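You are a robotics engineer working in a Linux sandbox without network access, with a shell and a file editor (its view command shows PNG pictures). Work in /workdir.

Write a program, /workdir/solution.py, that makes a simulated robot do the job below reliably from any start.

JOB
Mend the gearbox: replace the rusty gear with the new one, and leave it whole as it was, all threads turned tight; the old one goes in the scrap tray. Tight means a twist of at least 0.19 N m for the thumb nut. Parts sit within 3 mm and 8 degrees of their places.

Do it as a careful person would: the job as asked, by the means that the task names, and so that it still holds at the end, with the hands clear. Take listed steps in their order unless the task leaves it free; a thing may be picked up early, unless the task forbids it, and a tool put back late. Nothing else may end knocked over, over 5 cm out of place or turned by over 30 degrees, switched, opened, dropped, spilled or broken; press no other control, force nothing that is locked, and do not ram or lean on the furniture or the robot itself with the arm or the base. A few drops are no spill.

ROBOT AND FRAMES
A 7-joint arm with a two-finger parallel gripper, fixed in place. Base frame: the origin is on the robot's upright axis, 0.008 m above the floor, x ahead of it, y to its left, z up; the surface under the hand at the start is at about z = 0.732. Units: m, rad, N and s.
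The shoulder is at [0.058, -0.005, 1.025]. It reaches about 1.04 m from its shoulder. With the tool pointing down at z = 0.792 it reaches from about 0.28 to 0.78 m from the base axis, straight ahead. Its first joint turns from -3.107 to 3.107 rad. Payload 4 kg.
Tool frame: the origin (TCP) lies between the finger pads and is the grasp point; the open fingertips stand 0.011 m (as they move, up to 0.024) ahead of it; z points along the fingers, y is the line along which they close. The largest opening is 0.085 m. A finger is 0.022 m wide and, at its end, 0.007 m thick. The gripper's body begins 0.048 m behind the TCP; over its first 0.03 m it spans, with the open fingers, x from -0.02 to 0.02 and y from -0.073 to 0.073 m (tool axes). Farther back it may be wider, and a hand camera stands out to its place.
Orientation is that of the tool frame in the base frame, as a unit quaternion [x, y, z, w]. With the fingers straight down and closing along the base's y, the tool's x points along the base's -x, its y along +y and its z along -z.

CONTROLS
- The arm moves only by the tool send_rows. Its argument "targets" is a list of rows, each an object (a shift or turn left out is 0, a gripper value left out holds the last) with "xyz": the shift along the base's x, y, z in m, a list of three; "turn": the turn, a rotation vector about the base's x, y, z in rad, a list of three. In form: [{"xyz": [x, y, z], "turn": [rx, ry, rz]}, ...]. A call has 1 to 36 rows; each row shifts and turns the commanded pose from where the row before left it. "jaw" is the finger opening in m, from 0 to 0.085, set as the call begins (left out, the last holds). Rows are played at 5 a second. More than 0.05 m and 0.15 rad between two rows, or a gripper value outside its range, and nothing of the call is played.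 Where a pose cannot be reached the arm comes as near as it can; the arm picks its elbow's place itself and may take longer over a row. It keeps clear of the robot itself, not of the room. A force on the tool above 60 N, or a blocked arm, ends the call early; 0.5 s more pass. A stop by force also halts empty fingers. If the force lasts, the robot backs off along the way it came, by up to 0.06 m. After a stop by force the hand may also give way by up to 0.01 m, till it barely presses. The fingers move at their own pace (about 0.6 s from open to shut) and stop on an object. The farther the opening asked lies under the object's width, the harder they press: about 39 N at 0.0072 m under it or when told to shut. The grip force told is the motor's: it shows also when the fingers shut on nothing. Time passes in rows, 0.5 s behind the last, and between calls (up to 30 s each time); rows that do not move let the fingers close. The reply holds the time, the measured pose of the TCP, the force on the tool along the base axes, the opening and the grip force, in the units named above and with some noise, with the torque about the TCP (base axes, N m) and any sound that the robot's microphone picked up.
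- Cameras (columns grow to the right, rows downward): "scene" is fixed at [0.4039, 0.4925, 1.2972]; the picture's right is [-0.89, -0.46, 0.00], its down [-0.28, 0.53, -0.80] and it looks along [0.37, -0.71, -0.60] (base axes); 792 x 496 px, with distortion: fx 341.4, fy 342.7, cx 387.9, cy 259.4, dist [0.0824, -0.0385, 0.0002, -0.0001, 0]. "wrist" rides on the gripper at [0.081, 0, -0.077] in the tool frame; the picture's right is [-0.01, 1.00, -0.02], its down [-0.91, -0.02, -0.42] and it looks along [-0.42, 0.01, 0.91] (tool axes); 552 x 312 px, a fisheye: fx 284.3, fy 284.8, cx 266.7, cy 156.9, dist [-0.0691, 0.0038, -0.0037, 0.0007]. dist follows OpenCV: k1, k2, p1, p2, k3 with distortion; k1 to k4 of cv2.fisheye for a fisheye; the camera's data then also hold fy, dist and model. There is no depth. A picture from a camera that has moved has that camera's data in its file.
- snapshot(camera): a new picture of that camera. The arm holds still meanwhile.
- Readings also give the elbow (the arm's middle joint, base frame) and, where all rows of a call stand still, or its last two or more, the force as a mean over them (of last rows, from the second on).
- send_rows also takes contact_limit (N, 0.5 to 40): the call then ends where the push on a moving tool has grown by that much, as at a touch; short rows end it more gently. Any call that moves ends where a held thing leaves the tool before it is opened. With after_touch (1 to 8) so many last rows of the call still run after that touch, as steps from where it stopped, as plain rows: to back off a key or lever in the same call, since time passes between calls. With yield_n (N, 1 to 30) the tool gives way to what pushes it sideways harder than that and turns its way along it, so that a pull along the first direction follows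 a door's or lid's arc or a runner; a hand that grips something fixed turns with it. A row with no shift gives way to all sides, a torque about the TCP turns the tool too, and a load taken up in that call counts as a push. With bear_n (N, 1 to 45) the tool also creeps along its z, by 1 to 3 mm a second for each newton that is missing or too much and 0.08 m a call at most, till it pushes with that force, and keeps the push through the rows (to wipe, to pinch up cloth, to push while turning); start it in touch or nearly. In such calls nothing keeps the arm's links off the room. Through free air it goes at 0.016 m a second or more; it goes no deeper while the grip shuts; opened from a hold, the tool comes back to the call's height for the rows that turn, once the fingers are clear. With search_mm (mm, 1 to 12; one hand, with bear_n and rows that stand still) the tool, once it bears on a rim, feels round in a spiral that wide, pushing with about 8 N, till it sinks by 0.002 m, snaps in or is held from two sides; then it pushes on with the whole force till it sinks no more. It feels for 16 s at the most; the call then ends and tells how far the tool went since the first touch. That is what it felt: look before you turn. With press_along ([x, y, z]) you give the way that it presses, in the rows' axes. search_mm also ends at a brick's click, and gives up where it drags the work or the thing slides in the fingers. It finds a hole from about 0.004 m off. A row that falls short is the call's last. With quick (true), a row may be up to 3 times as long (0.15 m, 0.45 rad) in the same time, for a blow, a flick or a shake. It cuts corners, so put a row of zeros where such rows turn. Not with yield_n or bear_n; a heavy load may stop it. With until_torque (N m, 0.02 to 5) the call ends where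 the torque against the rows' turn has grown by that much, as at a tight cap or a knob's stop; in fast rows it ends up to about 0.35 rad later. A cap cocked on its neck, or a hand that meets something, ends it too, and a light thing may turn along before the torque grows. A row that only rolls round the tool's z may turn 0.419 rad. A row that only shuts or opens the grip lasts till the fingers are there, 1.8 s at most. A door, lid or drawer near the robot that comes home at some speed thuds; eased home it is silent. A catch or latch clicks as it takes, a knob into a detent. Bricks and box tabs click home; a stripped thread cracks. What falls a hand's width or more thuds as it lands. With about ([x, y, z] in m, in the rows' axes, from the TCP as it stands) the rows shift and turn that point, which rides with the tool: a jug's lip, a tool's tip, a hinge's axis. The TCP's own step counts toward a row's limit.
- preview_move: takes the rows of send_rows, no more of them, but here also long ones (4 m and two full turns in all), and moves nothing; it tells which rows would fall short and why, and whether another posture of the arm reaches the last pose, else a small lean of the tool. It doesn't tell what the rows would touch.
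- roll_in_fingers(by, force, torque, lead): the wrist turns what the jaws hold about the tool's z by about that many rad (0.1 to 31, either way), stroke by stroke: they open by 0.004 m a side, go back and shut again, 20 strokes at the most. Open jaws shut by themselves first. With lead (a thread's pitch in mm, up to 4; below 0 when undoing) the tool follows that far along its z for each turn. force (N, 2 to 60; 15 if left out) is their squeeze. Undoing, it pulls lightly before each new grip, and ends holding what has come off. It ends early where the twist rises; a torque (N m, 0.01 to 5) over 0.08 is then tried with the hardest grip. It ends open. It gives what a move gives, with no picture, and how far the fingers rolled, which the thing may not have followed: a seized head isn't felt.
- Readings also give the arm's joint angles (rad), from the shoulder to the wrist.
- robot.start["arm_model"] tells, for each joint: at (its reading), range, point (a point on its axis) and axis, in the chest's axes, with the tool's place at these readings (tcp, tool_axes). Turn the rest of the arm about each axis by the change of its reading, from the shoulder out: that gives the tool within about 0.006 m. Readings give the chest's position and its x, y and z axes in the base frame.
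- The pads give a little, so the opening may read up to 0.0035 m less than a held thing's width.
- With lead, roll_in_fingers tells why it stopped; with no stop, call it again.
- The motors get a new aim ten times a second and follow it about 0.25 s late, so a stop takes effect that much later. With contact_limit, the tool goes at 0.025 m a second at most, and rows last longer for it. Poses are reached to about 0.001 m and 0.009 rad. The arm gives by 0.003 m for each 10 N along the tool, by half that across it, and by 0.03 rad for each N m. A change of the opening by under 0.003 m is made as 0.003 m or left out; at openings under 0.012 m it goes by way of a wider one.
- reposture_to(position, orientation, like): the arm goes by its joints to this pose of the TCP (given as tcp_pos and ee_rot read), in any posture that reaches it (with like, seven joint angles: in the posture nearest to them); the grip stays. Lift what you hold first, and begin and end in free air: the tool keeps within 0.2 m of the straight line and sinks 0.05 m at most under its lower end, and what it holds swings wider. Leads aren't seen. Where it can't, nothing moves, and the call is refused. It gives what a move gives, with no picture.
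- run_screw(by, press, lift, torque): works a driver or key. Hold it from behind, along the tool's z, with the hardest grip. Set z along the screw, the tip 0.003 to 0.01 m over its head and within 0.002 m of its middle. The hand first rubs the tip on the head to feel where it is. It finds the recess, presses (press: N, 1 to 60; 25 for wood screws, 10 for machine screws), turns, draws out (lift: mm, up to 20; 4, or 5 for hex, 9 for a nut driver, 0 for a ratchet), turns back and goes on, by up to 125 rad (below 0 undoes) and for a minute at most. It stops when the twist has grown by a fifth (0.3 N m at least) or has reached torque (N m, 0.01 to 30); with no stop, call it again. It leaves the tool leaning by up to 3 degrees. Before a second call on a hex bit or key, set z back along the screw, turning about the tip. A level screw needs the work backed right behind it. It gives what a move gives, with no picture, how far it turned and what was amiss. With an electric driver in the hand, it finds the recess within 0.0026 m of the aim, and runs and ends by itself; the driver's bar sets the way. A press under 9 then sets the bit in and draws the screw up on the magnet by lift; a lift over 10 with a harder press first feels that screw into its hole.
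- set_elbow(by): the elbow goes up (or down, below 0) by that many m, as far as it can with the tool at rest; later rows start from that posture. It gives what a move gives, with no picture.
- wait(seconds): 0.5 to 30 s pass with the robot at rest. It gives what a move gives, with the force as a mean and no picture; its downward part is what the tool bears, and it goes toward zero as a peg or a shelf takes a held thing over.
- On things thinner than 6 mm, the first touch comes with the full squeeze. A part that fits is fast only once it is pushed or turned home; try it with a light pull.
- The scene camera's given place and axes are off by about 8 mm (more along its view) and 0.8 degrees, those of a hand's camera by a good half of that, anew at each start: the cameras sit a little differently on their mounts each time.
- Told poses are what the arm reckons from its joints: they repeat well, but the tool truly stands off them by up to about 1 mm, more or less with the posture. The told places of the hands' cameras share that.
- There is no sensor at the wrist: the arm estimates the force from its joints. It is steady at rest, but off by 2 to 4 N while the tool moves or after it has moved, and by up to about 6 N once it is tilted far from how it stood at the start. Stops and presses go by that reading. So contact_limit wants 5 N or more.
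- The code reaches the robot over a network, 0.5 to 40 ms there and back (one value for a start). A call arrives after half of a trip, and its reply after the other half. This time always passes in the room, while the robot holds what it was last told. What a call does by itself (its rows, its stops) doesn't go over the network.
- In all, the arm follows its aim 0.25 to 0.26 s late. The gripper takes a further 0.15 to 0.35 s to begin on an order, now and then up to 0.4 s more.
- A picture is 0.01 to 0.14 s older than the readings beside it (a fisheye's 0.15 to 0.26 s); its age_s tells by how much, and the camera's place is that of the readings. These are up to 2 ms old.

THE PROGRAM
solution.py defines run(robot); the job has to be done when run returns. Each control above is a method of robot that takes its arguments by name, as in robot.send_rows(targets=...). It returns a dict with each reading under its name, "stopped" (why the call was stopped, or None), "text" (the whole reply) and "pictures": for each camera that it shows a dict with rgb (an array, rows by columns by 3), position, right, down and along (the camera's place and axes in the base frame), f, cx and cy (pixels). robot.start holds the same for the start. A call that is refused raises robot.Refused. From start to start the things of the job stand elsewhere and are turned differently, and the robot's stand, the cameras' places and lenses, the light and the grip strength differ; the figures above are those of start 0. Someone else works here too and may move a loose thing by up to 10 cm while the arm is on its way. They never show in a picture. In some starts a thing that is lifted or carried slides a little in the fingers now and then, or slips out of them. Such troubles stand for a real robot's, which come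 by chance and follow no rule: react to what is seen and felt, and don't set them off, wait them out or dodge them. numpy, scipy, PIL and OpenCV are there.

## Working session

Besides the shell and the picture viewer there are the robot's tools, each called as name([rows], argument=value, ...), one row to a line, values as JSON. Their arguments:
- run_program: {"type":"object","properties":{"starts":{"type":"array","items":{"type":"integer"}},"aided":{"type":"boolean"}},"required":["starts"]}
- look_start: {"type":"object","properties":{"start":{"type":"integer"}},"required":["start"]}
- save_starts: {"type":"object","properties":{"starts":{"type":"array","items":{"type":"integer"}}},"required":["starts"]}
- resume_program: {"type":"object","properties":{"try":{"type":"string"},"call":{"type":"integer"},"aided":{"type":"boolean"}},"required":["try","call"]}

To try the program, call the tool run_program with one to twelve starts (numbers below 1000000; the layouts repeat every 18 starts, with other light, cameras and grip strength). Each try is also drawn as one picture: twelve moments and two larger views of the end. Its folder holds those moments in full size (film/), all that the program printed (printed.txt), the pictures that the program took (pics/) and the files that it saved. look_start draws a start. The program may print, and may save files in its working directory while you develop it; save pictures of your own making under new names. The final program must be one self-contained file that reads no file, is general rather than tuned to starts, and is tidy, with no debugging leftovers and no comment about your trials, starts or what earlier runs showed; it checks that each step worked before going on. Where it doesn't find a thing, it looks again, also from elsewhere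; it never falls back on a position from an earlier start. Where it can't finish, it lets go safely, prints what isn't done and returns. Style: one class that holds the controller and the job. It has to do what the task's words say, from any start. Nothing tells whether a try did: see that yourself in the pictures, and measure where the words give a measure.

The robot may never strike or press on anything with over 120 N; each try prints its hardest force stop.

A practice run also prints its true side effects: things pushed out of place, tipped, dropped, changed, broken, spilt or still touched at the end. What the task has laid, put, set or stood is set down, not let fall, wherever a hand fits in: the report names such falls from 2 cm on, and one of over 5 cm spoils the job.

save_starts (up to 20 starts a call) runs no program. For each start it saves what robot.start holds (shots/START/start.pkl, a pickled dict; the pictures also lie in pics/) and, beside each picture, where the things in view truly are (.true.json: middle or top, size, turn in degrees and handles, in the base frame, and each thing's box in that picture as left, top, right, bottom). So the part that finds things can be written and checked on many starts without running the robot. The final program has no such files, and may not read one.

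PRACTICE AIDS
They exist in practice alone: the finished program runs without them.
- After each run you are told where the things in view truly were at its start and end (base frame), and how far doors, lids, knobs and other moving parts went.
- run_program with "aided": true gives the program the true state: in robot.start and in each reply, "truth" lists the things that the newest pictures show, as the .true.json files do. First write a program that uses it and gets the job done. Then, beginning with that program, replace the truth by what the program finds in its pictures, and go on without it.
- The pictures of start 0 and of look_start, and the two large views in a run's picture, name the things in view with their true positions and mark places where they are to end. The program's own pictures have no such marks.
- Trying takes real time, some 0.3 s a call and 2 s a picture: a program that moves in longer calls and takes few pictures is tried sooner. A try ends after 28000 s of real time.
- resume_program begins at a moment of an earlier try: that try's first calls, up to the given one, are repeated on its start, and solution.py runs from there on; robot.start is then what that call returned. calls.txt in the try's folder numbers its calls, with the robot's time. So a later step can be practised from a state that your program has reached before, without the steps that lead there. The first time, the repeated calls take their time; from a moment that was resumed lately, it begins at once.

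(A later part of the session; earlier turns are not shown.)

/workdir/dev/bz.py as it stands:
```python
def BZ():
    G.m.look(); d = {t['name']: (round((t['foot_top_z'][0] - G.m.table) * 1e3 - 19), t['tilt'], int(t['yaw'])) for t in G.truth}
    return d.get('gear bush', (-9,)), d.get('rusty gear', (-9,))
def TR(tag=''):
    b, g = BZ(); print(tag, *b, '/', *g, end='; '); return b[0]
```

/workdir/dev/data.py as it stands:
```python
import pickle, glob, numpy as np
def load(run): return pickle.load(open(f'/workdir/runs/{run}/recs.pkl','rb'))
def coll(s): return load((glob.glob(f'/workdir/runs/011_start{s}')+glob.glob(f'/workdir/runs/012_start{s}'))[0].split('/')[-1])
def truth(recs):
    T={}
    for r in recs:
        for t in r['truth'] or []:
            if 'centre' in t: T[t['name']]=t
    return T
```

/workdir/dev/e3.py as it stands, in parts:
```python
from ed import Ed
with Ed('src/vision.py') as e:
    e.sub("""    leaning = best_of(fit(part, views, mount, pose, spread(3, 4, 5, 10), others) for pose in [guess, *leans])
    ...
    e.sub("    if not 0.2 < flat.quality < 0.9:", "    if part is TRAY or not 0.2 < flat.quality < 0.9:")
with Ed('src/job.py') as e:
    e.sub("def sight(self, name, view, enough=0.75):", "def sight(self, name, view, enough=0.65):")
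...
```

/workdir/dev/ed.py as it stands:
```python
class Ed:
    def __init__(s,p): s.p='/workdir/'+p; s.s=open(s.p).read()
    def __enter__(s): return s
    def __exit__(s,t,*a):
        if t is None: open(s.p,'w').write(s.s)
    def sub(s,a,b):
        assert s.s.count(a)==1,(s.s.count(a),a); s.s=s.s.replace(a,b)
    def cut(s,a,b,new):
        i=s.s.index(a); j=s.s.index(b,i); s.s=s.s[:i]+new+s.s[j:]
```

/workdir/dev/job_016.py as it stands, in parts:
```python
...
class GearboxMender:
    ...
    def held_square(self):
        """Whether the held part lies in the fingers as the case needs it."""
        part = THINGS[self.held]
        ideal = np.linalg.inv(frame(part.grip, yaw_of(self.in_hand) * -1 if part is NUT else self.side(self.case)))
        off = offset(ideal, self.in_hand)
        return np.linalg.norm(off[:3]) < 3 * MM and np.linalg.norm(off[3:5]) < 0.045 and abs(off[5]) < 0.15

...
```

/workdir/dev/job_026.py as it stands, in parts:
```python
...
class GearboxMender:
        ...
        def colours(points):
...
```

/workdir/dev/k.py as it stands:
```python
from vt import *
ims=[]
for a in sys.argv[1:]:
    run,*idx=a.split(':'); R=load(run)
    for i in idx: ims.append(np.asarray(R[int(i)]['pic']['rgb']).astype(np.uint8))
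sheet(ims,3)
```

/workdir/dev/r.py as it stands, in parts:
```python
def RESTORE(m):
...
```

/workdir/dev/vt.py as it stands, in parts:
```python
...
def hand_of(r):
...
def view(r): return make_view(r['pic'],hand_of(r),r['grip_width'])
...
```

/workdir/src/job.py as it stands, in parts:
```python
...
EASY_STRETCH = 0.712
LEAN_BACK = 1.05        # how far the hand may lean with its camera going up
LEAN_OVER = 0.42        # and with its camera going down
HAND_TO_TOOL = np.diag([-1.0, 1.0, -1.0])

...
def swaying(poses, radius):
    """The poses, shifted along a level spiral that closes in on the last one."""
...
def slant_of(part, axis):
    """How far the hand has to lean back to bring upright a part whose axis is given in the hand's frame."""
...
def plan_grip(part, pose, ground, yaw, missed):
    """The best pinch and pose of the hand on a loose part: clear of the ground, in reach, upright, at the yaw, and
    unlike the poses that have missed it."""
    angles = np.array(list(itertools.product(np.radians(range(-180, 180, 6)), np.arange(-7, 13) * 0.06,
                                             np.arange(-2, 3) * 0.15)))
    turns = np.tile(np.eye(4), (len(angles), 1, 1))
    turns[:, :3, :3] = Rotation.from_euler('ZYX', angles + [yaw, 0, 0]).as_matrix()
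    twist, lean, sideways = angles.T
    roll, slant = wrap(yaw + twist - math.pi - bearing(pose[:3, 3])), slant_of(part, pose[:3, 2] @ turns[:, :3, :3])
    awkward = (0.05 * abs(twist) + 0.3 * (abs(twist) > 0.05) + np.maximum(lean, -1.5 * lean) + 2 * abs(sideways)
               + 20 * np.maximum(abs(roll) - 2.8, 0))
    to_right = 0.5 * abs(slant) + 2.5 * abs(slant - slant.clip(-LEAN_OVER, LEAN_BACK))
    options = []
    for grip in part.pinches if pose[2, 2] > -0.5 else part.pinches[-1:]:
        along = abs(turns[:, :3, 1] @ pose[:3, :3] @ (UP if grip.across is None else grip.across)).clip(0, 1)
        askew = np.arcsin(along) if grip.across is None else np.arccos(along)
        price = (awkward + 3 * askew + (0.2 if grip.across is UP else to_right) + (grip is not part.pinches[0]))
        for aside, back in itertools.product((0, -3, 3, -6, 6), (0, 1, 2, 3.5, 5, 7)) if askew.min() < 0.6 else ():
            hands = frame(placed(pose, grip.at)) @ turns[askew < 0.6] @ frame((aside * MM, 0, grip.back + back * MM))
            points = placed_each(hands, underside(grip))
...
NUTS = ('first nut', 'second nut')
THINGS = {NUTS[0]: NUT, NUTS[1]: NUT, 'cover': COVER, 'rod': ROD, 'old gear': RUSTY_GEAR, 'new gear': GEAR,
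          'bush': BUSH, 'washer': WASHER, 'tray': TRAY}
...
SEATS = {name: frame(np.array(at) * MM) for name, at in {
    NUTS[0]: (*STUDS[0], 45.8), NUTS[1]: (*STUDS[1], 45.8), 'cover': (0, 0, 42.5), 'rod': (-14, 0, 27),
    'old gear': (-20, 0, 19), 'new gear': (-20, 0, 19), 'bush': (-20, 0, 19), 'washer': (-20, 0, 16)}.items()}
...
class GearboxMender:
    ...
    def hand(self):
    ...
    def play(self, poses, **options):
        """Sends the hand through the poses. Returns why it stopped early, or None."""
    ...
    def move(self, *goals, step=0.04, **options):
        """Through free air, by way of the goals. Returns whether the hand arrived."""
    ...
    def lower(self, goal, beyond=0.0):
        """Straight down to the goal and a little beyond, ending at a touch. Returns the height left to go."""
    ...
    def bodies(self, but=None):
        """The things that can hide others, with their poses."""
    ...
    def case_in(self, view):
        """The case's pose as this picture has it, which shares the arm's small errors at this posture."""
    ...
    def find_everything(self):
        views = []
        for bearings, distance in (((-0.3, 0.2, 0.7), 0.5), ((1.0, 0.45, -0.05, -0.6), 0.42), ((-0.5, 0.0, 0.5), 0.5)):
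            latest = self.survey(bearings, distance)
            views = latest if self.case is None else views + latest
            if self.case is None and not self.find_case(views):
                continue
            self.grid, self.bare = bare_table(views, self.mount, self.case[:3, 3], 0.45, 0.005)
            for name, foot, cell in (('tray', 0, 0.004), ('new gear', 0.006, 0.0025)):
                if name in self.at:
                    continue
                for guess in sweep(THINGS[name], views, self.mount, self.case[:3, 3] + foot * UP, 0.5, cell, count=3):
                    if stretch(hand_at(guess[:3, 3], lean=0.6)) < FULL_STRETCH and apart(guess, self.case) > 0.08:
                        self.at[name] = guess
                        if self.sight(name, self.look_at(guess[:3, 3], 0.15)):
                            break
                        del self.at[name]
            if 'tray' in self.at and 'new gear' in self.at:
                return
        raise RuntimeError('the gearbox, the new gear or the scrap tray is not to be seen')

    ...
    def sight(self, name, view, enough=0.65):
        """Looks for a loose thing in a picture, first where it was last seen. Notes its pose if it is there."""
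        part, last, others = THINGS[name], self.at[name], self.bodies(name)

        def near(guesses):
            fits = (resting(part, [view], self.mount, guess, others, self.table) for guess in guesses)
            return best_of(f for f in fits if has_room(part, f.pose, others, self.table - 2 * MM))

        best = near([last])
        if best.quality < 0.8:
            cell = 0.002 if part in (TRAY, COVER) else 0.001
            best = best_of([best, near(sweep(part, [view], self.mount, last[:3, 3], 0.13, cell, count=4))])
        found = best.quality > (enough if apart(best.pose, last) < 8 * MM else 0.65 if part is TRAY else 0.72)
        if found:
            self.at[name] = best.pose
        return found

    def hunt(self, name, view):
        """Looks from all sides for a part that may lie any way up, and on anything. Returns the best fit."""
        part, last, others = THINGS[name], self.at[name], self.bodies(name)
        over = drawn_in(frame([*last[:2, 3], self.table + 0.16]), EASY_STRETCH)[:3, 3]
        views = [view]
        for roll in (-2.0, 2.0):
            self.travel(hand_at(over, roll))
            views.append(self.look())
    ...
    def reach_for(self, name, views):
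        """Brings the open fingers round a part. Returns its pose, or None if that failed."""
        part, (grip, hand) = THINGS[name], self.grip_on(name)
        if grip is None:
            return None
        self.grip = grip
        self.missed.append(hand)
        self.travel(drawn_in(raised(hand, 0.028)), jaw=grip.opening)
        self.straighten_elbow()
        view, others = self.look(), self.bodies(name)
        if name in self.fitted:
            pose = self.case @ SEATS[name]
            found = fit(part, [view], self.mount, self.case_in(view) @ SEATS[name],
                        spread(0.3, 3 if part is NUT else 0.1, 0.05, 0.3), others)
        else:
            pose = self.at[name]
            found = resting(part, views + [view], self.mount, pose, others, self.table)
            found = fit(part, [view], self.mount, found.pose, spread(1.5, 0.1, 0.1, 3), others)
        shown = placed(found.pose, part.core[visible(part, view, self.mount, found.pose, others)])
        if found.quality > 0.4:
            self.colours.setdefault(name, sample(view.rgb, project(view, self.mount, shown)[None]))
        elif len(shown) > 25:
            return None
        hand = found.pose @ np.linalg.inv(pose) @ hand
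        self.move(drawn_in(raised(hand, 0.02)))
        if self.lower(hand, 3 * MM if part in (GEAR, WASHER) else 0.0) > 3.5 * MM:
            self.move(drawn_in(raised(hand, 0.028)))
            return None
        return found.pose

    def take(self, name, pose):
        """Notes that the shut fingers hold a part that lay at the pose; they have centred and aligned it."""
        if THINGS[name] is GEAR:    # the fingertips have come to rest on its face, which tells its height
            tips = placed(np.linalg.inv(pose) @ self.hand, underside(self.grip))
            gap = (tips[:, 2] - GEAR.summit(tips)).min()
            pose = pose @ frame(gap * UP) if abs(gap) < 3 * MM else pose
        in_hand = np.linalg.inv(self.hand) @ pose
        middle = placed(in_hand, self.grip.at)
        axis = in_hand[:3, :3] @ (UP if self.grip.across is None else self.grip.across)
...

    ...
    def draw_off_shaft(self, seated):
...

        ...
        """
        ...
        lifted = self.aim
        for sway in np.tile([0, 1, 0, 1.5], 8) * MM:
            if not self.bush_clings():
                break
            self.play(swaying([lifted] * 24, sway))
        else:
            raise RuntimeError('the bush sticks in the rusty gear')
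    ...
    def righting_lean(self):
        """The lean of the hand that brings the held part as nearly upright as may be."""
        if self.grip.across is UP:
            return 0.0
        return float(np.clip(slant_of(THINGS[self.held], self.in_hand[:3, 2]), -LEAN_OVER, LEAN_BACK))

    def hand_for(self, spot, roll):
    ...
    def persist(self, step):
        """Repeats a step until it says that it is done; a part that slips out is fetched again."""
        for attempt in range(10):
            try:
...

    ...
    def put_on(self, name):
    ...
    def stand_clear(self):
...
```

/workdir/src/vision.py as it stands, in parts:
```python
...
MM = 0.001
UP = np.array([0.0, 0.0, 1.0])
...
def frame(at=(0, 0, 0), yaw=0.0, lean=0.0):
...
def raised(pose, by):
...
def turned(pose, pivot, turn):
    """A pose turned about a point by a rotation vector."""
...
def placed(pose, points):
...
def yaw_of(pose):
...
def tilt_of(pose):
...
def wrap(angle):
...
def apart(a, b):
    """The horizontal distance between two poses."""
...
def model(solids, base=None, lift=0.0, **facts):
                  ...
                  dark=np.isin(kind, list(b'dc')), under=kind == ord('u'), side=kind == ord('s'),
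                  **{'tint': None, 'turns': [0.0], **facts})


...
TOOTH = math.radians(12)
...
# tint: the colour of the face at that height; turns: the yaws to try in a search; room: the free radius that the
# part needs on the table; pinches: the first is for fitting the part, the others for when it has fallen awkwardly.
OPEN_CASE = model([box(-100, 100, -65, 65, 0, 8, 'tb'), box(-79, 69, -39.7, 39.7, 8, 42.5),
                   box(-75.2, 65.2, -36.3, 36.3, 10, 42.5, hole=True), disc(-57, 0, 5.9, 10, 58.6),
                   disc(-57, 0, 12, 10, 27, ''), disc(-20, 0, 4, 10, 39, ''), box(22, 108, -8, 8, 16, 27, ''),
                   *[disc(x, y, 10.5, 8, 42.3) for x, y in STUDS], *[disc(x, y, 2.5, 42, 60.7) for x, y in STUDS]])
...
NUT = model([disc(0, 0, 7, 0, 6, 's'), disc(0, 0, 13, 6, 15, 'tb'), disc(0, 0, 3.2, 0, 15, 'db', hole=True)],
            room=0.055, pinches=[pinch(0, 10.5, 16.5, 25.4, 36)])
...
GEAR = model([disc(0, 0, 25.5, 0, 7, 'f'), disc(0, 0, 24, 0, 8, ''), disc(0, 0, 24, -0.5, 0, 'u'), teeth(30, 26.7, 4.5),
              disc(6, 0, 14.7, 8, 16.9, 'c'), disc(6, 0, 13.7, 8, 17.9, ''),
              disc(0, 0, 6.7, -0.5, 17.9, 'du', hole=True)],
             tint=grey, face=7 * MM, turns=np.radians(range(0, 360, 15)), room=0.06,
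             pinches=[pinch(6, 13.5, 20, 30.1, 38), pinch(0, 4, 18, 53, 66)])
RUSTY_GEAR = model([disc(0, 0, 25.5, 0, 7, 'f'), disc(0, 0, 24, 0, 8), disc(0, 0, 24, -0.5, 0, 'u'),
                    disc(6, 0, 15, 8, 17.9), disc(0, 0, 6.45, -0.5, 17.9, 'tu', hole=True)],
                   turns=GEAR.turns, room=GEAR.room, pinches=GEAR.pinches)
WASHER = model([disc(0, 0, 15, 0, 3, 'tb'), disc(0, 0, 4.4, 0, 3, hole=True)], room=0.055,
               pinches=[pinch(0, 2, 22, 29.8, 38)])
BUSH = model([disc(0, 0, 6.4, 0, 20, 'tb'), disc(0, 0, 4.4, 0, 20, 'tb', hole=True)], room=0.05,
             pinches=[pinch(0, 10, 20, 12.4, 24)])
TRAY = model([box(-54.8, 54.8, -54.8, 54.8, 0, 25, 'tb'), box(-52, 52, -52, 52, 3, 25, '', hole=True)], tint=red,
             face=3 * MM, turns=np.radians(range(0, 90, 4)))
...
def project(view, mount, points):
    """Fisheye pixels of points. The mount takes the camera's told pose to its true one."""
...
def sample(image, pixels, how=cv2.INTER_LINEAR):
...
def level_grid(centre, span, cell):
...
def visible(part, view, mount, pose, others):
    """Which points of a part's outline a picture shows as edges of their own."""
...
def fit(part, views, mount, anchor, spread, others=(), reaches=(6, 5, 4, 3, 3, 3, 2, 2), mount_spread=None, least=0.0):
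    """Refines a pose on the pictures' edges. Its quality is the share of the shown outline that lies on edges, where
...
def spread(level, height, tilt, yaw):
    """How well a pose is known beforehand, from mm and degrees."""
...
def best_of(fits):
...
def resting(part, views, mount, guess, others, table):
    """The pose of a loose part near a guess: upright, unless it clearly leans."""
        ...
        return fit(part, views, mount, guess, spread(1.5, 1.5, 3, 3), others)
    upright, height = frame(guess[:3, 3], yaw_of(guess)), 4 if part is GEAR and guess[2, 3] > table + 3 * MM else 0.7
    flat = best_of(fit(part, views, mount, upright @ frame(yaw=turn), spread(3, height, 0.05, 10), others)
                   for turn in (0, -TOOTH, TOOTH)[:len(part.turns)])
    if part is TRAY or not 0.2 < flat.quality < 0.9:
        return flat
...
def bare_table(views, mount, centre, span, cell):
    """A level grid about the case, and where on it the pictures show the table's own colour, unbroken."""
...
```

View /workdir/pics/a.png

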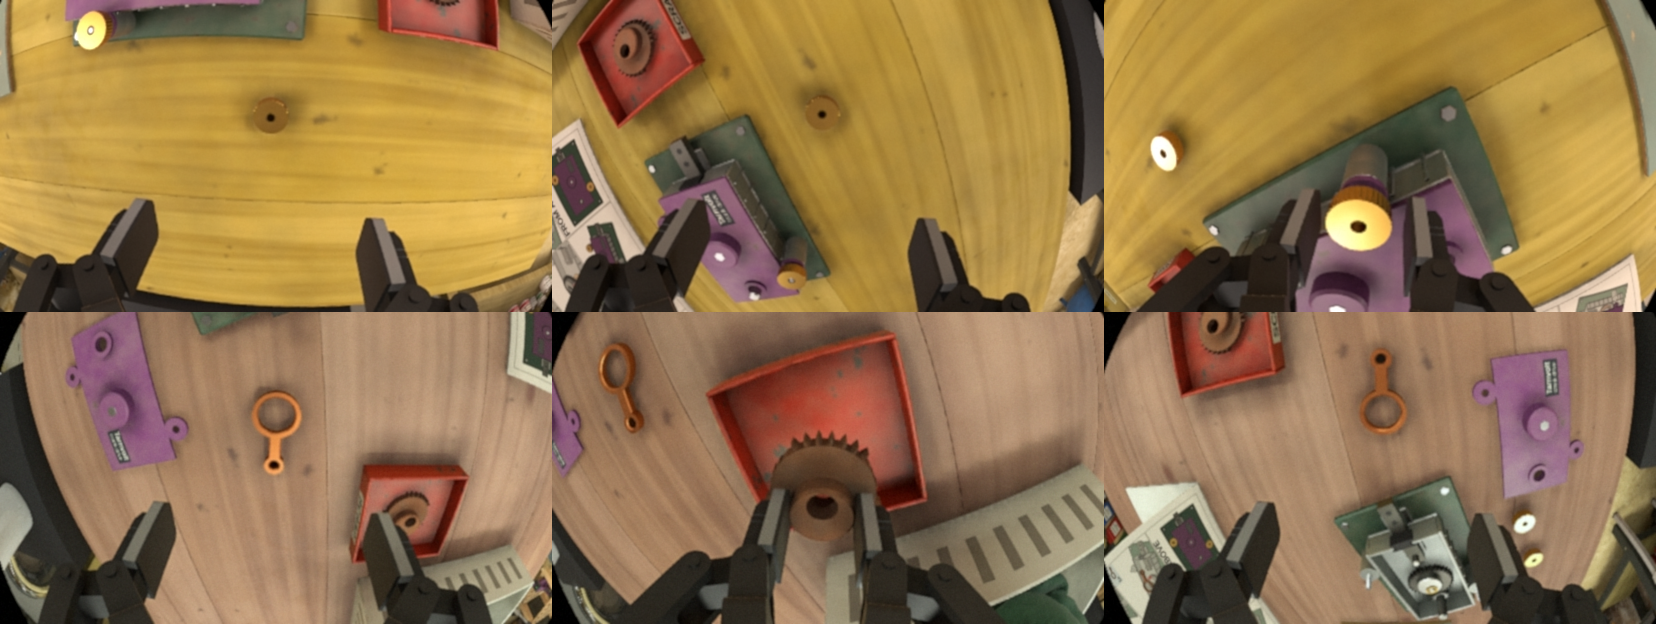

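```bash
cd /workdir/dev; cat > mkg.py <<'EOF'
from vt import *
import glob,os,pickle
S=[]
for d in sorted(glob.glob('../runs/03[346]_*')):
    R=load(os.path.basename(d))
    i0=[i for i,r in enumerate(R) if 'new gear' in r['at'] and r['tag']=='']
    js=[i for i,r in enumerate(R) if r['tag']=='reach_for' and r['fitted']=={'washer','bush'} and 'new gear' in r['at'] and apart(hand_of(r),r['at']['new gear'])<0.04]
    if not js: continue
    j=js[0]
    if R[j-1]['tag']!='locate': continue
    T=[t for r in R[j-1:j+1] for t in r['truth'] if t['name']=='gear']
    if not T: continue
    k=[i for i in range(len(R)) if 'new gear' in R[i]['at']][0]
    S.append((os.path.basename(d),R[k],R[j-1],R[j],T[-1]))
    print(S[-1][0],'true foot',round((T[-1]['foot_top_z'][0]-R[j]['case'][2,3])*1e3,1),'tilt',T[-1]['tilt'],'est',round((R[j]['at']['new gear'][2,3]-R[j]['case'][2,3])*1e3,1))
pickle.dump(S,open('gset.pkl','wb'))
EOF
python3 mkg.py | paste - - ; awk '{c=substr($1,2)+0} c>=266&&c<=272' ../runs/036_start73/log.txt | cut -c1-160 | grep -v "q 0\.[0-3]" | tail -16
```

```text
033_start41 true foot 9.0 tilt 0 est 8.1	033_start42 true foot 9.2 tilt 0 est 9.9
033_start43 true foot 0.2 tilt 0 est 0.3	033_start44 true foot 9.5 tilt 0 est 10.5
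033_start45 true foot 9.8 tilt 0 est 12.7	033_start46 true foot 9.5 tilt 0 est 3.9
033_start47 true foot 9.3 tilt 0 est 11.5	033_start48 true foot 9.3 tilt 0 est 9.1
033_start49 true foot 9.1 tilt 0 est 7.0	033_start50 true foot 9.7 tilt 0 est 11.0
033_start51 true foot 9.9 tilt 0 est 8.8	033_start52 true foot -0.8 tilt 11 est 7.3
034_start53 true foot 9.2 tilt 0 est 5.8	034_start54 true foot 7.9 tilt 0 est 4.3
034_start55 true foot 9.9 tilt 0 est 8.3	034_start56 true foot 9.8 tilt 0 est 7.4
034_start57 true foot 9.6 tilt 0 est 8.0	034_start58 true foot 9.4 tilt 0 est 3.9
034_start59 true foot 9.2 tilt 0 est 5.0	034_start60 true foot 8.8 tilt 0 est 7.6
034_start61 true foot 0.3 tilt 0 est 1.0	034_start62 true foot 9.5 tilt 0 est 5.8
034_start63 true foot 9.5 tilt 0 est 6.1	034_start64 true foot 9.2 tilt 0 est 8.5
036_start65 true foot 9.9 tilt 0 est 3.5	036_start66 true foot 10.1 tilt 0 est 6.0
036_start67 true foot 9.0 tilt 0 est 6.8	036_start68 true foot 9.7 tilt 0 est 5.4
036_start69 true foot 9.4 tilt 0 est 5.4	036_start70 true foot -0.4 tilt 11 est 2.1
036_start71 true foot 8.6 tilt 0 est 2.3	036_start72 true foot 9.0 tilt 0 est 6.0
036_start74 true foot 9.4 tilt 0 est 4.9	036_start75 true foot 9.8 tilt 0 est 7.8
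036_start76 true foot 9.1 tilt 0 est 5.8	
[266 759]    repo 0 {} p [560.3, -0.4, 1059.8] aimerr [107.1, 1.3, -0.3] f [-0.3, 0.0, -1.7] tz -0.17 w 0.044 j3,7 0.03 0.012 
[267 762]    send 13 {'jaw': 0.038} p [671.0, 65.2, 822.0] aimerr [-0.5, 0.2, -0.1] f [-0.7, -1.4, 0.1] tz -0.08 w 0.0381 j3,7 -0.08 0.37 
[268 762]   snap 73
[268 762]      fit OPEN 1 q 0.9 d [0.1, 0.2, 0.2, 0.0, -0.0, -0.0] at [659.4, 57.8, 741.8]
[268 762]      fit RUSTY 1 q 0.6 d [-0.3, 0.2, 0.0, 0.0, -0.0, -0.0] at [677.1, 67.7, 760.8]
[269 764]    send 5 {} p [671.7, 65.3, 815.2] aimerr [-0.2, 0.6, 0.9] f [-1.6, -0.7, 0.6] tz -0.07 w 0.0381 j3,7 -0.08 0.37 
[270 766]    send 10 {'contact_limit': 6} p [671.6, 65.4, 794.6] aimerr [-0.3, 0.7, 0.3] f [-1.3, 1.0, 0.3] tz -0.04 w 0.0381 j3,7 -0.079 0.368 
[271 767]    send 1 {'jaw': 0.0} p [671.2, 66.2, 794.4] aimerr [-0.7, 1.5, 0.1] f [-2.3, 2.0, -0.1] tz 0.0 w 0.0296 j3,7 -0.08 0.368 
[271 767]   >draw_off_shaft [] old gear
[271 767]    >lift [] old gear
[272 769]    send 6 {'contact_limit': 9} p [671.2, 65.7, 804.6] aimerr [-0.7, 1.0, -0.5] f [-2.8, 3.0, -4.7] tz 0.03 w 0.0296 j3,7 -0.082 0.374 
[272 769]    <lift True
[272 769]    >bush_clings [] old gear
```

```bash
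cd /workdir/dev; cat > e4.py <<'EOF'
from ed import Ed
with Ed('src/vision.py') as e:
    e.cut("    upright, height = frame(guess[:3, 3], yaw_of(guess))", "    if part is TRAY or not", """    upright, shifts, height = frame(guess[:3, 3], yaw_of(guess)), [np.zeros(3)], 0.7
    if part is GEAR and len(views) > 1:     # it may lie on its board, which takes two pictures to tell
        ray = (views[0].eye @ mount)[:3, 3] - placed(upright, part.pinches[0].at)
        shifts, height = [ray / ray[2] * (table + foot * MM - guess[2, 3]) for foot in (0, 5, 10)], 2
    flat = best_of(fit(part, views, mount, frame(shift) @ upright @ frame(yaw=turn), spread(3, height, 0.05, 10),
                       others) for shift in shifts for turn in (0, -TOOTH, TOOTH)[:len(part.turns)])
""")
with Ed('src/job.py') as e:
    e.sub("('new gear', 0.006, 0.0025)", "('new gear', 0.007, 0.0025)")
EOF
python3 e4.py; cat > tg4.py <<'EOF'
from vt import *
import pickle
S=pickle.load(open('gset.pkl','rb'))
for name,r0,r1,r2,t in S:
    m=r2['mount']; table=r2['case'][2,3]; v1,v2=view(r1),view(r2)
    g=r2['at']['new gear']; g=frame([*g[:2,3],table+0.007],yaw_of(g))
    a=resting(GEAR,[v1],m,g,[],table)
    b=resting(GEAR,[v1,v2],m,a.pose,[],table)
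    c=fit(GEAR,[v2],m,b.pose,spread(1.5,.1,.1,3))
    print(name[1:3],name[-2:],'q',round(a.quality,2),round(b.quality,2),round(c.quality,2),'foot',round((t['foot_top_z'][0]-table)*1e3,1),round((c.pose[2,3]-table)*1e3,1),'tilt',t['tilt'],round(math.degrees(tilt_of(c.pose))),'xy',((c.pose[:2,3]-t['centre'][:2])*1e3).round(1),'yaw',round(math.degrees(wrap(yaw_of(c.pose)-math.radians(t['yaw']))),1))
EOF
python3 tg4.py
```

```text
33 41 q 1.0 1.0 0.98 foot 9.0 8.6 tilt 0 0 xy [0.6 1. ] yaw -0.2
33 42 q 0.95 0.87 0.8 foot 9.2 8.1 tilt 0 0 xy [-0.2  0.6] yaw -0.5
33 43 q 0.98 0.97 0.91 foot 0.2 1.7 tilt 0 0 xy [-0.3  1. ] yaw 0.1
33 44 q 1.0 1.0 0.99 foot 9.5 8.6 tilt 0 0 xy [ 0. -0.] yaw -0.3
33 45 q 0.99 0.94 0.88 foot 9.8 10.2 tilt 0 0 xy [-0.3  0.6] yaw -1.1
33 46 q 0.99 0.93 0.88 foot 9.5 9.7 tilt 0 0 xy [ 0.1 -1.7] yaw 0.2
33 47 q 0.98 0.91 0.79 foot 9.3 9.9 tilt 0 0 xy [ 0.1 -0.3] yaw -0.5
33 48 q 0.96 0.94 0.96 foot 9.3 10.3 tilt 0 0 xy [-0.3  1. ] yaw -0.1
33 49 q 1.0 0.9 0.91 foot 9.1 13.0 tilt 0 0 xy [ 0.8 -0.3] yaw 0.1
33 50 q 0.99 0.79 0.67 foot 9.7 9.3 tilt 0 0 xy [-1.1 -0.6] yaw -0.3
33 51 q 1.0 0.99 0.97 foot 9.9 11.6 tilt 0 0 xy [0.  1.2] yaw 0.6
33 52 q 1.0 0.99 0.99 foot -0.8 6.6 tilt 11 11 xy [-0.3 -1.5] yaw -0.7
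34 53 q 0.98 0.94 0.91 foot 9.2 8.1 tilt 0 0 xy [-0.2 -0.4] yaw 0.0
34 54 q 0.97 0.85 0.7 foot 7.9 8.9 tilt 0 0 xy [1.5 0.3] yaw 0.1
34 55 q 0.92 0.9 0.9 foot 9.9 10.5 tilt 0 0 xy [-0.1 -0.2] yaw -0.0
34 56 q 0.99 0.99 0.98 foot 9.8 9.2 tilt 0 0 xy [-0.7  0. ] yaw -0.7
34 57 q 0.92 0.86 0.82 foot 9.6 9.1 tilt 0 0 xy [-0.2  0.7] yaw -0.2
34 58 q 0.93 0.91 0.89 foot 9.4 8.2 tilt 0 0 xy [-0.8 -0.6] yaw -0.6
34 59 q 1.0 0.97 0.96 foot 9.2 9.7 tilt 0 0 xy [ 0.5 -0.3] yaw -0.6
34 60 q 0.94 0.9 0.84 foot 8.8 8.9 tilt 0 0 xy [-0.1  0.4] yaw -0.6
34 61 q 0.96 0.95 0.92 foot 0.3 1.2 tilt 0 0 xy [-0.4 -0.1] yaw 0.3
34 62 q 1.0 0.99 0.98 foot 9.5 8.8 tilt 0 0 xy [-0.7 -0.3] yaw -0.2
34 63 q 1.0 0.91 0.9 foot 9.5 10.5 tilt 0 0 xy [-0.3 -0.2] yaw -0.6
34 64 q 0.94 0.9 0.89 foot 9.2 10.4 tilt 0 0 xy [ 0.3 -0.4] yaw 0.2
36 65 q 0.99 0.89 0.8 foot 9.9 9.6 tilt 0 0 xy [0.  0.1] yaw -0.6
36 66 q 1.0 0.96 0.93 foot 10.1 11.1 tilt 0 0 xy [ 0.2 -0.6] yaw 0.4
36 67 q 0.95 0.91 0.89 foot 9.0 10.8 tilt 0 0 xy [ 0.3 -0.3] yaw 0.3
36 68 q 0.98 0.92 0.85 foot 9.7 10.3 tilt 0 0 xy [ 1.1 -0.8] yaw 0.2
36 69 q 0.98 0.98 0.96 foot 9.4 8.6 tilt 0 0 xy [ 0.3 -0.2] yaw 0.6
36 70 q 0.99 0.94 1.0 foot -0.4 4.8 tilt 11 10 xy [-1.1 -1.1] yaw -0.3
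36 71 q 1.0 0.94 0.9 foot 8.6 9.0 tilt 0 0 xy [ 0.7 -0.9] yaw -0.1
36 72 q 0.96 0.87 0.77 foot 9.0 7.2 tilt 0 0 xy [-0.2  1.5] yaw 0.8
36 74 q 0.99 0.99 0.99 foot 9.4 10.0 tilt 0 0 xy [ 0.2 -0.5] yaw -0.4
36 75 q 0.99 0.89 0.87 foot 9.8 8.2 tilt 0 0 xy [-0.6  0.7] yaw -0.5
36 76 q 1.0 0.91 0.88 foot 9.1 8.8 tilt 0 0 xy [-0.8 -0.6] yaw -0.3
```

```bash
cd /workdir/dev; cat > e5.py <<'EOF'
from ed import Ed
with Ed('src/vision.py') as e:
    e.sub("**{'tint': None, 'turns': [0.0], **facts})", "**{'tint': None, 'turns': [0.0], 'lean': 1.05, **facts})")
    e.sub("turns=np.radians(range(0, 360, 15)), room=0.06,", "turns=np.radians(range(0, 360, 15)), room=0.06, lean=1.25,")
    e.sub("""# part needs on the table; pinches: the first is for fitting the part, the others for when it has fallen awkwardly.
""", """# part needs on the table; lean: how far the hand can lean back, camera up, as it sets the part down; pinches: the
# first is for fitting the part, the others for when it has fallen awkwardly.
""")
with Ed('src/job.py') as e:
    e.sub("""LEAN_BACK = 1.05        # how far the hand may lean with its camera going up
LEAN_OVER = 0.42        # and with its camera going down
""", """LEAN_OVER = 0.42        # how far the hand can lean with its camera going down, as it sets a part down
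""")
    e.sub("np.arange(-7, 13) * 0.06", "np.arange(-11, 13) * 0.06")
    e.sub("slant.clip(-LEAN_OVER, LEAN_BACK)", "slant.clip(-LEAN_OVER, part.lean)")
    e.sub("""        if self.grip.across is UP:
            return 0.0
        return float(np.clip(slant_of(THINGS[self.held], self.in_hand[:3, 2]), -LEAN_OVER, LEAN_BACK))
""", """        part = THINGS[self.held]
        return 0.0 if self.grip.across is UP else np.clip(slant_of(part, self.in_hand[:3, 2]), -LEAN_OVER, part.lean)
""")
    e.sub("self.lower(hand, 3 * MM if part in (GEAR, WASHER) else 0.0) > 3.5 * MM", "self.lower(hand, 6 * MM if part in (GEAR, WASHER) else 0.0) > 3.5 * MM")
    e.sub("""        if THINGS[name] is GEAR:    # the fingertips have come to rest on its face, which tells its height
""", """        if name == 'new gear' and pose[:3, 2] @ self.hand[:3, 2] > 0.8:     # the fingertips rest on its face
""")
    e.sub("if abs(gap) < 3 * MM else pose", "if abs(gap) < 6 * MM else pose")
    # colours
    e.sub("""        shown = placed(found.pose, part.core[visible(part, view, self.mount, found.pose, others)])
        if found.quality > 0.4:
            self.colours.setdefault(name, sample(view.rgb, project(view, self.mount, shown)[None]))
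        elif len(shown) > 25:
            return None
""", """        if found.quality > 0.4:
            self.learn_colours(name, view, found.pose)
        elif visible(part, view, self.mount, found.pose, others).sum() > 25:
            return None
""")
    e.sub("""        if found:
            self.at[name] = best.pose
        return found
""", """        if found:
            self.at[name] = best.pose
            self.learn_colours(name, view, best.pose)
        return found

    def learn_colours(self, name, view, pose):
        if name not in self.colours:
            shown = visible(THINGS[name], view, self.mount, pose, self.bodies(name))
            pixels = project(view, self.mount, placed(pose, THINGS[name].core[shown]))
            self.colours[name] = sample(view.rgb, pixels[None])
""")
EOF
python3 e5.py; cd ..; python3 dev/restore.py 036_start73 272 h > dev/r.py; cat > dev/m7.py <<'EOF'
def MAIN(m):
    RESTORE(m); top = m.aim
    TR('start'); print([ (t['name'], t['centre'], t['yaw']) for t in G.truth if 'washer' in t['name'] or 'case' in t['name']])
    for r in (0.001, 0.002):
      for k in range(4):
        rest = frame((r * math.cos(k * math.pi / 2 + 2.4), r * math.sin(k * math.pi / 2 + 2.4), 0)) @ top
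        m.play(swaying([rest] * 16, MM) + [rest] * 20); print(r, k, m.reading['contact_force'], end=' ')
        if TR('') < 2: return
        print()
    bore = (m.hand @ m.in_hand)[:3, 3]
    def tw(a): return [turned(top, bore, a * math.sin(k * math.pi / 6) * UP) for k in range(1, 25)]
    def rock(a): return [turned(top, bore + 0.004 * UP, a * (1 - k / 18) * math.sin(k * math.pi / 3) * ax) for ax in np.eye(3)[:2] for k in range(1, 19)]
    def bob(a): return [raised(top, a * ((k // 2) % 2)) for k in range(1, 18)] + [top]
    for name, poses in (('rock.03', rock(0.03)), ('rock.06', rock(0.06)), ('bob', bob(-0.004)), ('tw.1', tw(0.1)), ('bob', bob(-0.010)), ('rock.1', rock(0.1))):
        m.play(poses); print(m.reading['contact_force'], end=' ')
        if TR(name) < 2: break
        print()
EOF
cat dev/r.py dev/bz.py dev/m7.py > dev/s.py; dev/build.sh dev dev/s.py
```

```text
(no output)
```

resume_program(try="036_start73", call=272, aided=true)

```text
start 73: the program ran to its end; ended at 777 s after 3 calls; force stops 0; side effects: gb gear old is still touched; picture: runs/037_start73/film.png
truly, at the start (base frame, m): gear case middle [0.66, 0.058, 0.773], turned -150.0 degrees; gear middle [0.657, 0.329, 0.76], turned -141.0 degrees; drive pinion middle [0.71, 0.086, 0.782], turned -150.0 degrees; drive slider middle [0.604, 0.026, 0.769], turned -150.0 degrees; slider wiper middle [0.602, 0.025, 0.776], turned -150.0 degrees; gear case cover middle [0.664, 0.06, 0.794], turned -150.0 degrees; thumb nut middle [0.67, 0.121, 0.796], turned -150.0 degrees; thumb nut middle [0.65, -0.005, 0.796], turned -150.0 degrees; scrap tray top [0.705, -0.147, 0.746], turned -110.0 degrees
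truly, at the end (base frame, m): gear case middle [0.66, 0.058, 0.773], turned -150.0 degrees; gear bush middle [0.677, 0.067, 0.771], turned -173.0 degrees; gear middle [0.657, 0.329, 0.76], turned -141.0 degrees; drive pinion middle [0.709, 0.086, 0.782], turned -85.0 degrees; drive slider middle [0.603, 0.025, 0.769], turned -150.0 degrees; connecting rod middle [0.481, -0.009, 0.746], turned 13.0 degrees; slider wiper middle [0.601, 0.024, 0.776], turned -150.0 degrees; gear case cover middle [0.484, 0.156, 0.752], turned -136.0 degrees; thumb nut middle [0.591, 0.161, 0.75], turned 73.0 degrees; thumb nut middle [0.524, -0.098, 0.75], turned -127.0 degrees; rusty gear middle [0.678, 0.067, 0.781], turned -173.0 degrees; scrap tray top [0.705, -0.147, 0.746], turned -110.0 degrees; scrap tray middle [0.705, -0.147, 0.755], turned -110.0 degrees; gearbox leaflet middle [0.933, 0.154, 0.875], turned -85.0 degrees; gear board middle [0.667, 0.367, 0.751], turned -90.0 degrees
start 9 0 -173 / 10 0 -173; [('gear case', [0.66, 0.058, 0.773], -150.0), ('gear case cover', [0.484, 0.156, 0.752], -136.0)]
0.001 0 [-1.3, 0.7, -3.5]  0 0 -173 / 11 0 -173; sim 776.9 real 27 calls 275
```

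```bash
cd /workdir/dev; cat > to1.py <<'EOF'
from vt import *
import glob,os,pickle
if not os.path.exists('oset.pkl'):
    S=[]
    for d in sorted(glob.glob('../runs/03[346]_*')):
        R=load(os.path.basename(d))
        js=[r for r in R if r['tag']=='reach_for' and r['fitted']=={'washer','bush','old gear'} and abs(r['grip_width']-.038)<.002]
        if js: S.append((os.path.basename(d),js[0]))
    pickle.dump(S,open('oset.pkl','wb'))
for name,r in pickle.load(open('oset.pkl','rb')):
    v=view(r); m=r['mount']; seat=frame((-.02,0,.019))
    case=fit(OPEN_CASE,[v],m,r['case'],spread(1.5,.7,.03,.4),[(RUSTY_GEAR,r['case']@seat)]).pose
    o=[(OPEN_CASE,case),(BUSH,case@seat)]
    a=fit(RUSTY_GEAR,[v],m,case@seat,spread(.3,.1,.05,.3),o)
    F=[fit(RUSTY_GEAR,[v],m,case@seat@frame(yaw=t),spread(.3,.1,.05,8),o) for t in GEAR.turns]
    b=best_of(F); far=best_of(f for f in F if abs(wrap(yaw_of(f.pose)-yaw_of(case)))>.15)
    print(name[1:3],name[-2:],round(a.quality,2),round(b.quality,2),round(math.degrees(wrap(yaw_of(b.pose)-yaw_of(case)))),round(far.quality,2),end=' | ')
EOF
python3 to1.py | fold -w 190
```

```text
33 41 0.78 0.79 -2 0.65 | 33 42 0.78 0.77 -2 0.62 | 33 43 0.84 0.81 -3 0.69 | 33 44 0.83 0.84 -3 0.65 | 33 45 0.76 0.74 2 0.6 | 33 46 0.78 0.79 0 0.62 | 33 47 0.76 0.77 0 0.65 | 33 48 0.92 0
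.95 3 0.57 | 33 49 0.87 0.85 2 0.76 | 33 50 0.83 0.87 5 0.52 | 33 51 0.86 0.84 -1 0.74 | 33 52 0.74 0.78 5 0.67 | 34 53 0.73 0.73 0 0.66 | 34 54 0.75 0.74 -2 0.62 | 34 55 0.88 0.91 1 0.54 | 
34 56 0.78 0.82 -1 0.66 | 34 57 0.77 0.78 1 0.64 | 34 58 0.74 0.76 -2 0.62 | 34 59 0.78 0.79 -4 0.64 | 34 60 0.78 0.77 4 0.64 | 34 61 0.85 0.84 0 0.64 | 34 62 0.88 0.88 0 0.7 | 34 63 0.7 0.7
1 -6 0.62 | 34 64 0.87 0.84 1 0.67 | 36 65 0.78 0.8 0 0.6 | 36 66 0.93 0.94 1 0.56 | 36 67 0.86 0.82 -2 0.66 | 36 68 0.89 0.92 -2 0.51 | 36 69 0.8 0.82 -2 0.68 | 36 70 0.72 0.77 -2 0.65 | 36
 71 0.74 0.74 -3 0.62 | 36 72 0.78 0.83 1 0.67 | 36 73 0.6 0.9 -28 0.9 | 36 74 0.75 0.78 2 0.67 | 36 75 0.86 0.85 -1 0.62 | 36 76 0.74 0.77 -2 0.66 | 
```

```bash
cd /workdir/dev; cat > e6.py <<'EOF'
from ed import Ed
with Ed('src/job.py') as e:
    e.sub("""            pose = self.case @ SEATS[name]
            found = fit(part, [view], self.mount, self.case_in(view) @ SEATS[name],
                        spread(0.3, 3 if part is NUT else 0.1, 0.05, 0.3), others)
""", """            pose, seat = self.case @ SEATS[name], self.case_in(view) @ SEATS[name]
            found = fit(part, [view], self.mount, seat, spread(0.3, 3 if part is NUT else 0.1, 0.05, 0.3), others)
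            spun = best_of(fit(part, [view], self.mount, seat @ frame(yaw=turn), spread(0.3, 0.1, 0.05, 8), others)
                           for turn in part.turns if part is RUSTY_GEAR)
            found = spun if spun.quality > found.quality + 0.12 else found
""")
    e.sub("for sway in np.tile([0, 1, 0, 1.5], 8) * MM:", "for k, sway in enumerate(np.tile([0, 1, 0, 1.5], 9) * MM):")
    e.sub("""            self.play(swaying([lifted] * 24, sway))
""", """            easing = min(k // 6, 3) * 0.5 * MM * np.array([math.cos(2.4 * k), math.sin(2.4 * k), 0])
            self.play(swaying([frame(easing) @ lifted] * 24, sway))
""")
EOF
python3 e6.py; cd ..; awk '{c=substr($1,2)+0} c>=149&&c<=258' runs/036_start73/log.txt | grep "PLAN\|ROD 1 \|contact_limit\|'jaw': 0.0}\|<pick\|snap" | sed 's/j3,7.*stopped/ stopped/' | cut -c1-170 | awk '/snap/{s=$NF; next} {print $0, "s" s}'
```

```text
[149 426]    PLAN rod 44 roll 2.13 tilt 0.0 pinch [6.0, 0.0, -23.0] s33
[151 438]      fit ROD 1 q 0.9 d [-0.4, 0.4, 0.0, -0.0, -0.0, -0.2] at [643.5, 67.0, 771.9] s34
[153 442]    send 10 {'contact_limit': 6} p [638.3, 74.6, 805.7] aimerr [0.9, 0.7, 8.1] f [-1.4, -1.9, 0.9] tz -0.06 w 0.044  stopped in row 9: TOUCH s34
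[154 443]    <pick False s34
[165 470]    PLAN rod 44 roll -0.79 tilt 0.62 pinch [6.0, 0.0, -22.0] s39
[168 491]      fit ROD 1 q 0.88 d [0.0, 0.5, -0.0, -0.0, -0.0, 0.7] at [642.9, 66.3, 770.6] s40
[170 495]    send 10 {'contact_limit': 6} p [637.7, 73.6, 804.6] aimerr [1.0, -1.6, 9.8] f [1.6, -2.7, 0.7] tz -0.04 w 0.044  stopped in row 7: TOUCH s40
[171 496]    <pick False s40
[182 520]    PLAN rod 44 roll -1.03 tilt 0.12 pinch [-6.0, 0.0, -23.0] s45
[184 537]      fit ROD 1 q 0.76 d [-0.2, -0.1, 0.0, 0.0, -0.0, -0.0] at [642.9, 67.0, 771.2] s46
[186 540]    send 9 {'contact_limit': 6} p [637.1, 76.7, 807.1] aimerr [1.4, 0.6, 11.0] f [-0.3, -0.2, 0.1] tz 0.05 w 0.044  stopped in row 7: TOUCH s46
[187 542]    <pick False s46
[198 564]    PLAN rod 44 roll 2.41 tilt 0.51 pinch [-6.0, -0.0, -23.0] s51
[200 578]      fit ROD 1 q 0.9 d [-0.2, 0.1, -0.0, -0.0, -0.0, 0.6] at [643.3, 67.1, 771.4] s52
[202 581]    send 9 {'contact_limit': 6} p [643.4, 74.8, 808.9] aimerr [1.9, -2.2, 12.1] f [3.1, -1.4, -0.2] tz -0.21 w 0.044  stopped in row 5: TOUCH s52
[203 583]    <pick False s52
[214 610]    PLAN rod 44 roll -1.23 tilt 0.66 pinch [3.0, -0.0, -23.0] s57
[217 630]      fit ROD 1 q 0.94 d [0.2, -0.2, 0.0, -0.0, -0.0, -0.4] at [642.5, 67.0, 770.6] s58
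[219 634]    send 9 {'contact_limit': 6} p [635.5, 79.1, 796.2] aimerr [0.3, -0.4, 2.7] f [1.1, -1.6, 0.9] tz -0.01 w 0.044  stopped in row 9: TOUCH s58
[220 636]    send 1 {'jaw': 0.0} p [634.9, 80.1, 796.3] aimerr [-0.3, 0.6, 0.1] f [0.2, -1.1, -1.3] tz -0.13 w 0.0 j3,7 0.316 -1.977  s58
[222 639]    <pick False s58
[233 662]    PLAN rod 44 roll -0.48 tilt 0.19 pinch [6.0, -0.0, -21.0] s63
[235 681]      fit ROD 1 q 0.8 d [0.1, -0.1, 0.0, -0.0, -0.0, -0.2] at [660.8, 75.9, 773.7] s64
[237 684]    send 10 {'contact_limit': 6} p [663.9, 79.7, 810.6] aimerr [0.5, 0.8, 12.2] f [-1.4, 0.0, 1.2] tz 0.08 w 0.044  stopped in row 6: TOUCH s64
[238 686]    <pick False s64
[249 708]    PLAN rod 44 roll 2.48 tilt 0.0 pinch [-6.0, 0.0, -21.0] s69
[252 725]      fit ROD 1 q 0.93 d [-0.3, -0.0, -0.0, -0.0, 0.0, 0.3] at [661.4, 76.0, 773.4] s70
[254 729]    send 10 {'contact_limit': 6} p [664.9, 74.3, 798.2] aimerr [-0.1, -0.1, 0.4] f [-0.9, 0.2, -1.4] tz 0.04 w 0.0444 j3,7 -0.105 2.428  s70
[255 730]    send 1 {'jaw': 0.0} p [664.9, 74.4, 798.1] aimerr [-0.1, 0.0, 0.3] f [-1.2, -0.1, -1.4] tz 0.05 w 0.0396 j3,7 -0.105 2.429  s70
[256 733]    send 11 {'contact_limit': 9} p [665.0, 74.3, 826.5] aimerr [-0.0, -0.1, 0.7] f [-2.4, -0.9, -2.2] tz -0.06 w 0.0396 j3,7 -0.113 2.429  s70
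[256 733]    <pick True s70
```

```bash
cd /workdir/dev; python3 k.py 036_start73:32:34:46:52:64:70
```

```text
(no output)
```

View /workdir/pics/a.png

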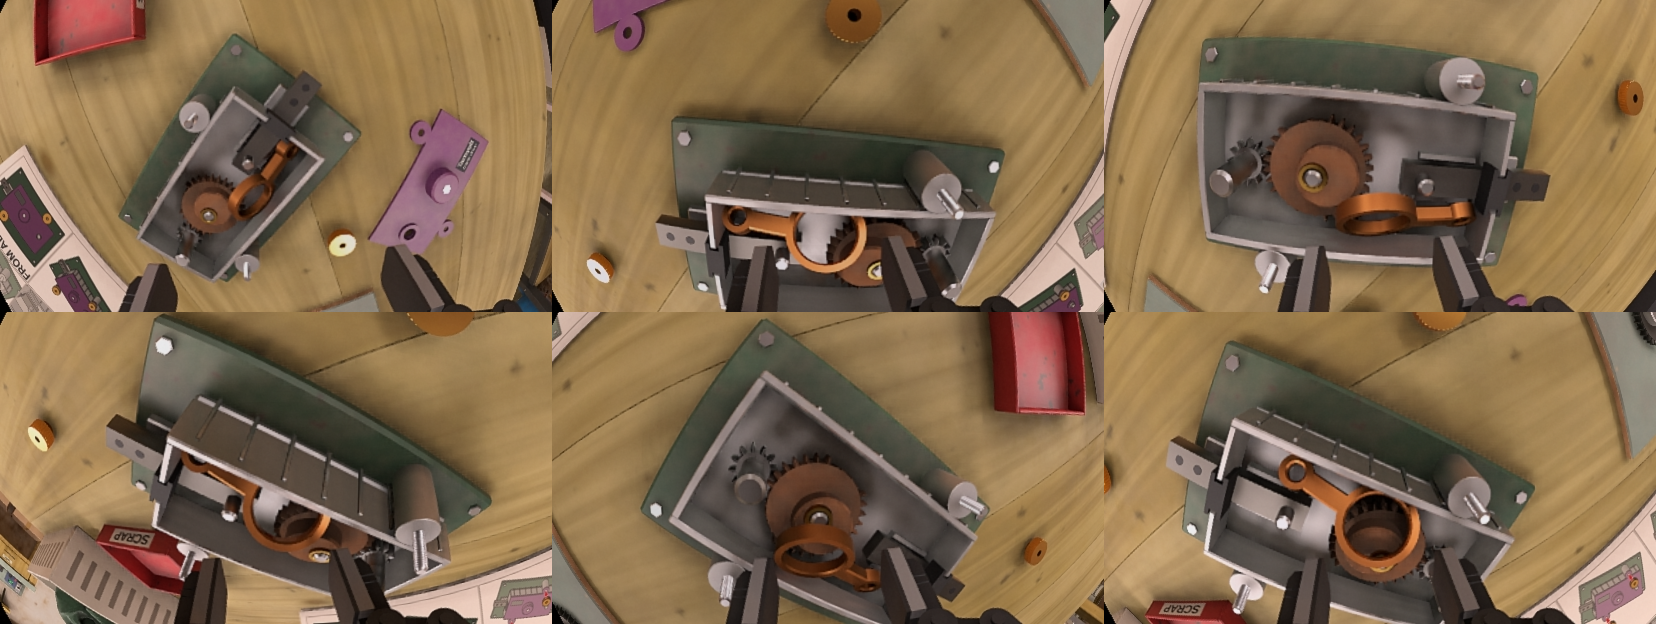

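```bash
cd /workdir/dev; sed -i 's/for attempt in range(10):/for attempt in range(14):/' ../src/job.py; cat > rcol.py <<'EOF'
from vt import *
R=load(sys.argv[1])
k=[i for i in range(len(R)) if 'new gear' in R[i]['at']][0]
v=view(R[k]); p=R[k+1]['at']['new gear']; m=R[k]['mount']
c=sample(v.rgb,project(v,m,placed(p,GEAR.core[visible(GEAR,v,m,p,[])]))[None])
print("    m.colours['new gear']=m.colours[NUTS[0]]=np.array(%r,np.float32)"%(c.astype(float).round(3).tolist(),))
g,b=bare_table([view(r) for r in R[:6]],m,R[k]['case'][:3,3],.45,.005)
print("    m.grid=level_grid(np.array(%r),.45,.005); m.bare=np.unpackbits(np.frombuffer(bytes.fromhex(%r),np.uint8))[:%d].reshape(%r)>0"%(R[k]['case'][:3,3].tolist(),np.packbits(b).tobytes().hex(),b.size,b.shape))
EOF
cat > m8.py <<'EOF'
def MAIN(m):
    RESTORE(m); m.astray.add('new gear')
    m.move(raised(m.aim, 0.03))
    m.persist(lambda: m.put_on('new gear')); m.stand_clear(); print('done')
EOF
cd ..; grep -m1 '!put_on' runs/036_start70/log.txt runs/036_start76/log.txt
```

```text
runs/036_start70/log.txt:[152 440] !put_on InterruptedError('the new gear slipped out of the fingers')
runs/036_start76/log.txt:[160 433] !put_on InterruptedError('the new gear slipped out of the fingers')
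```

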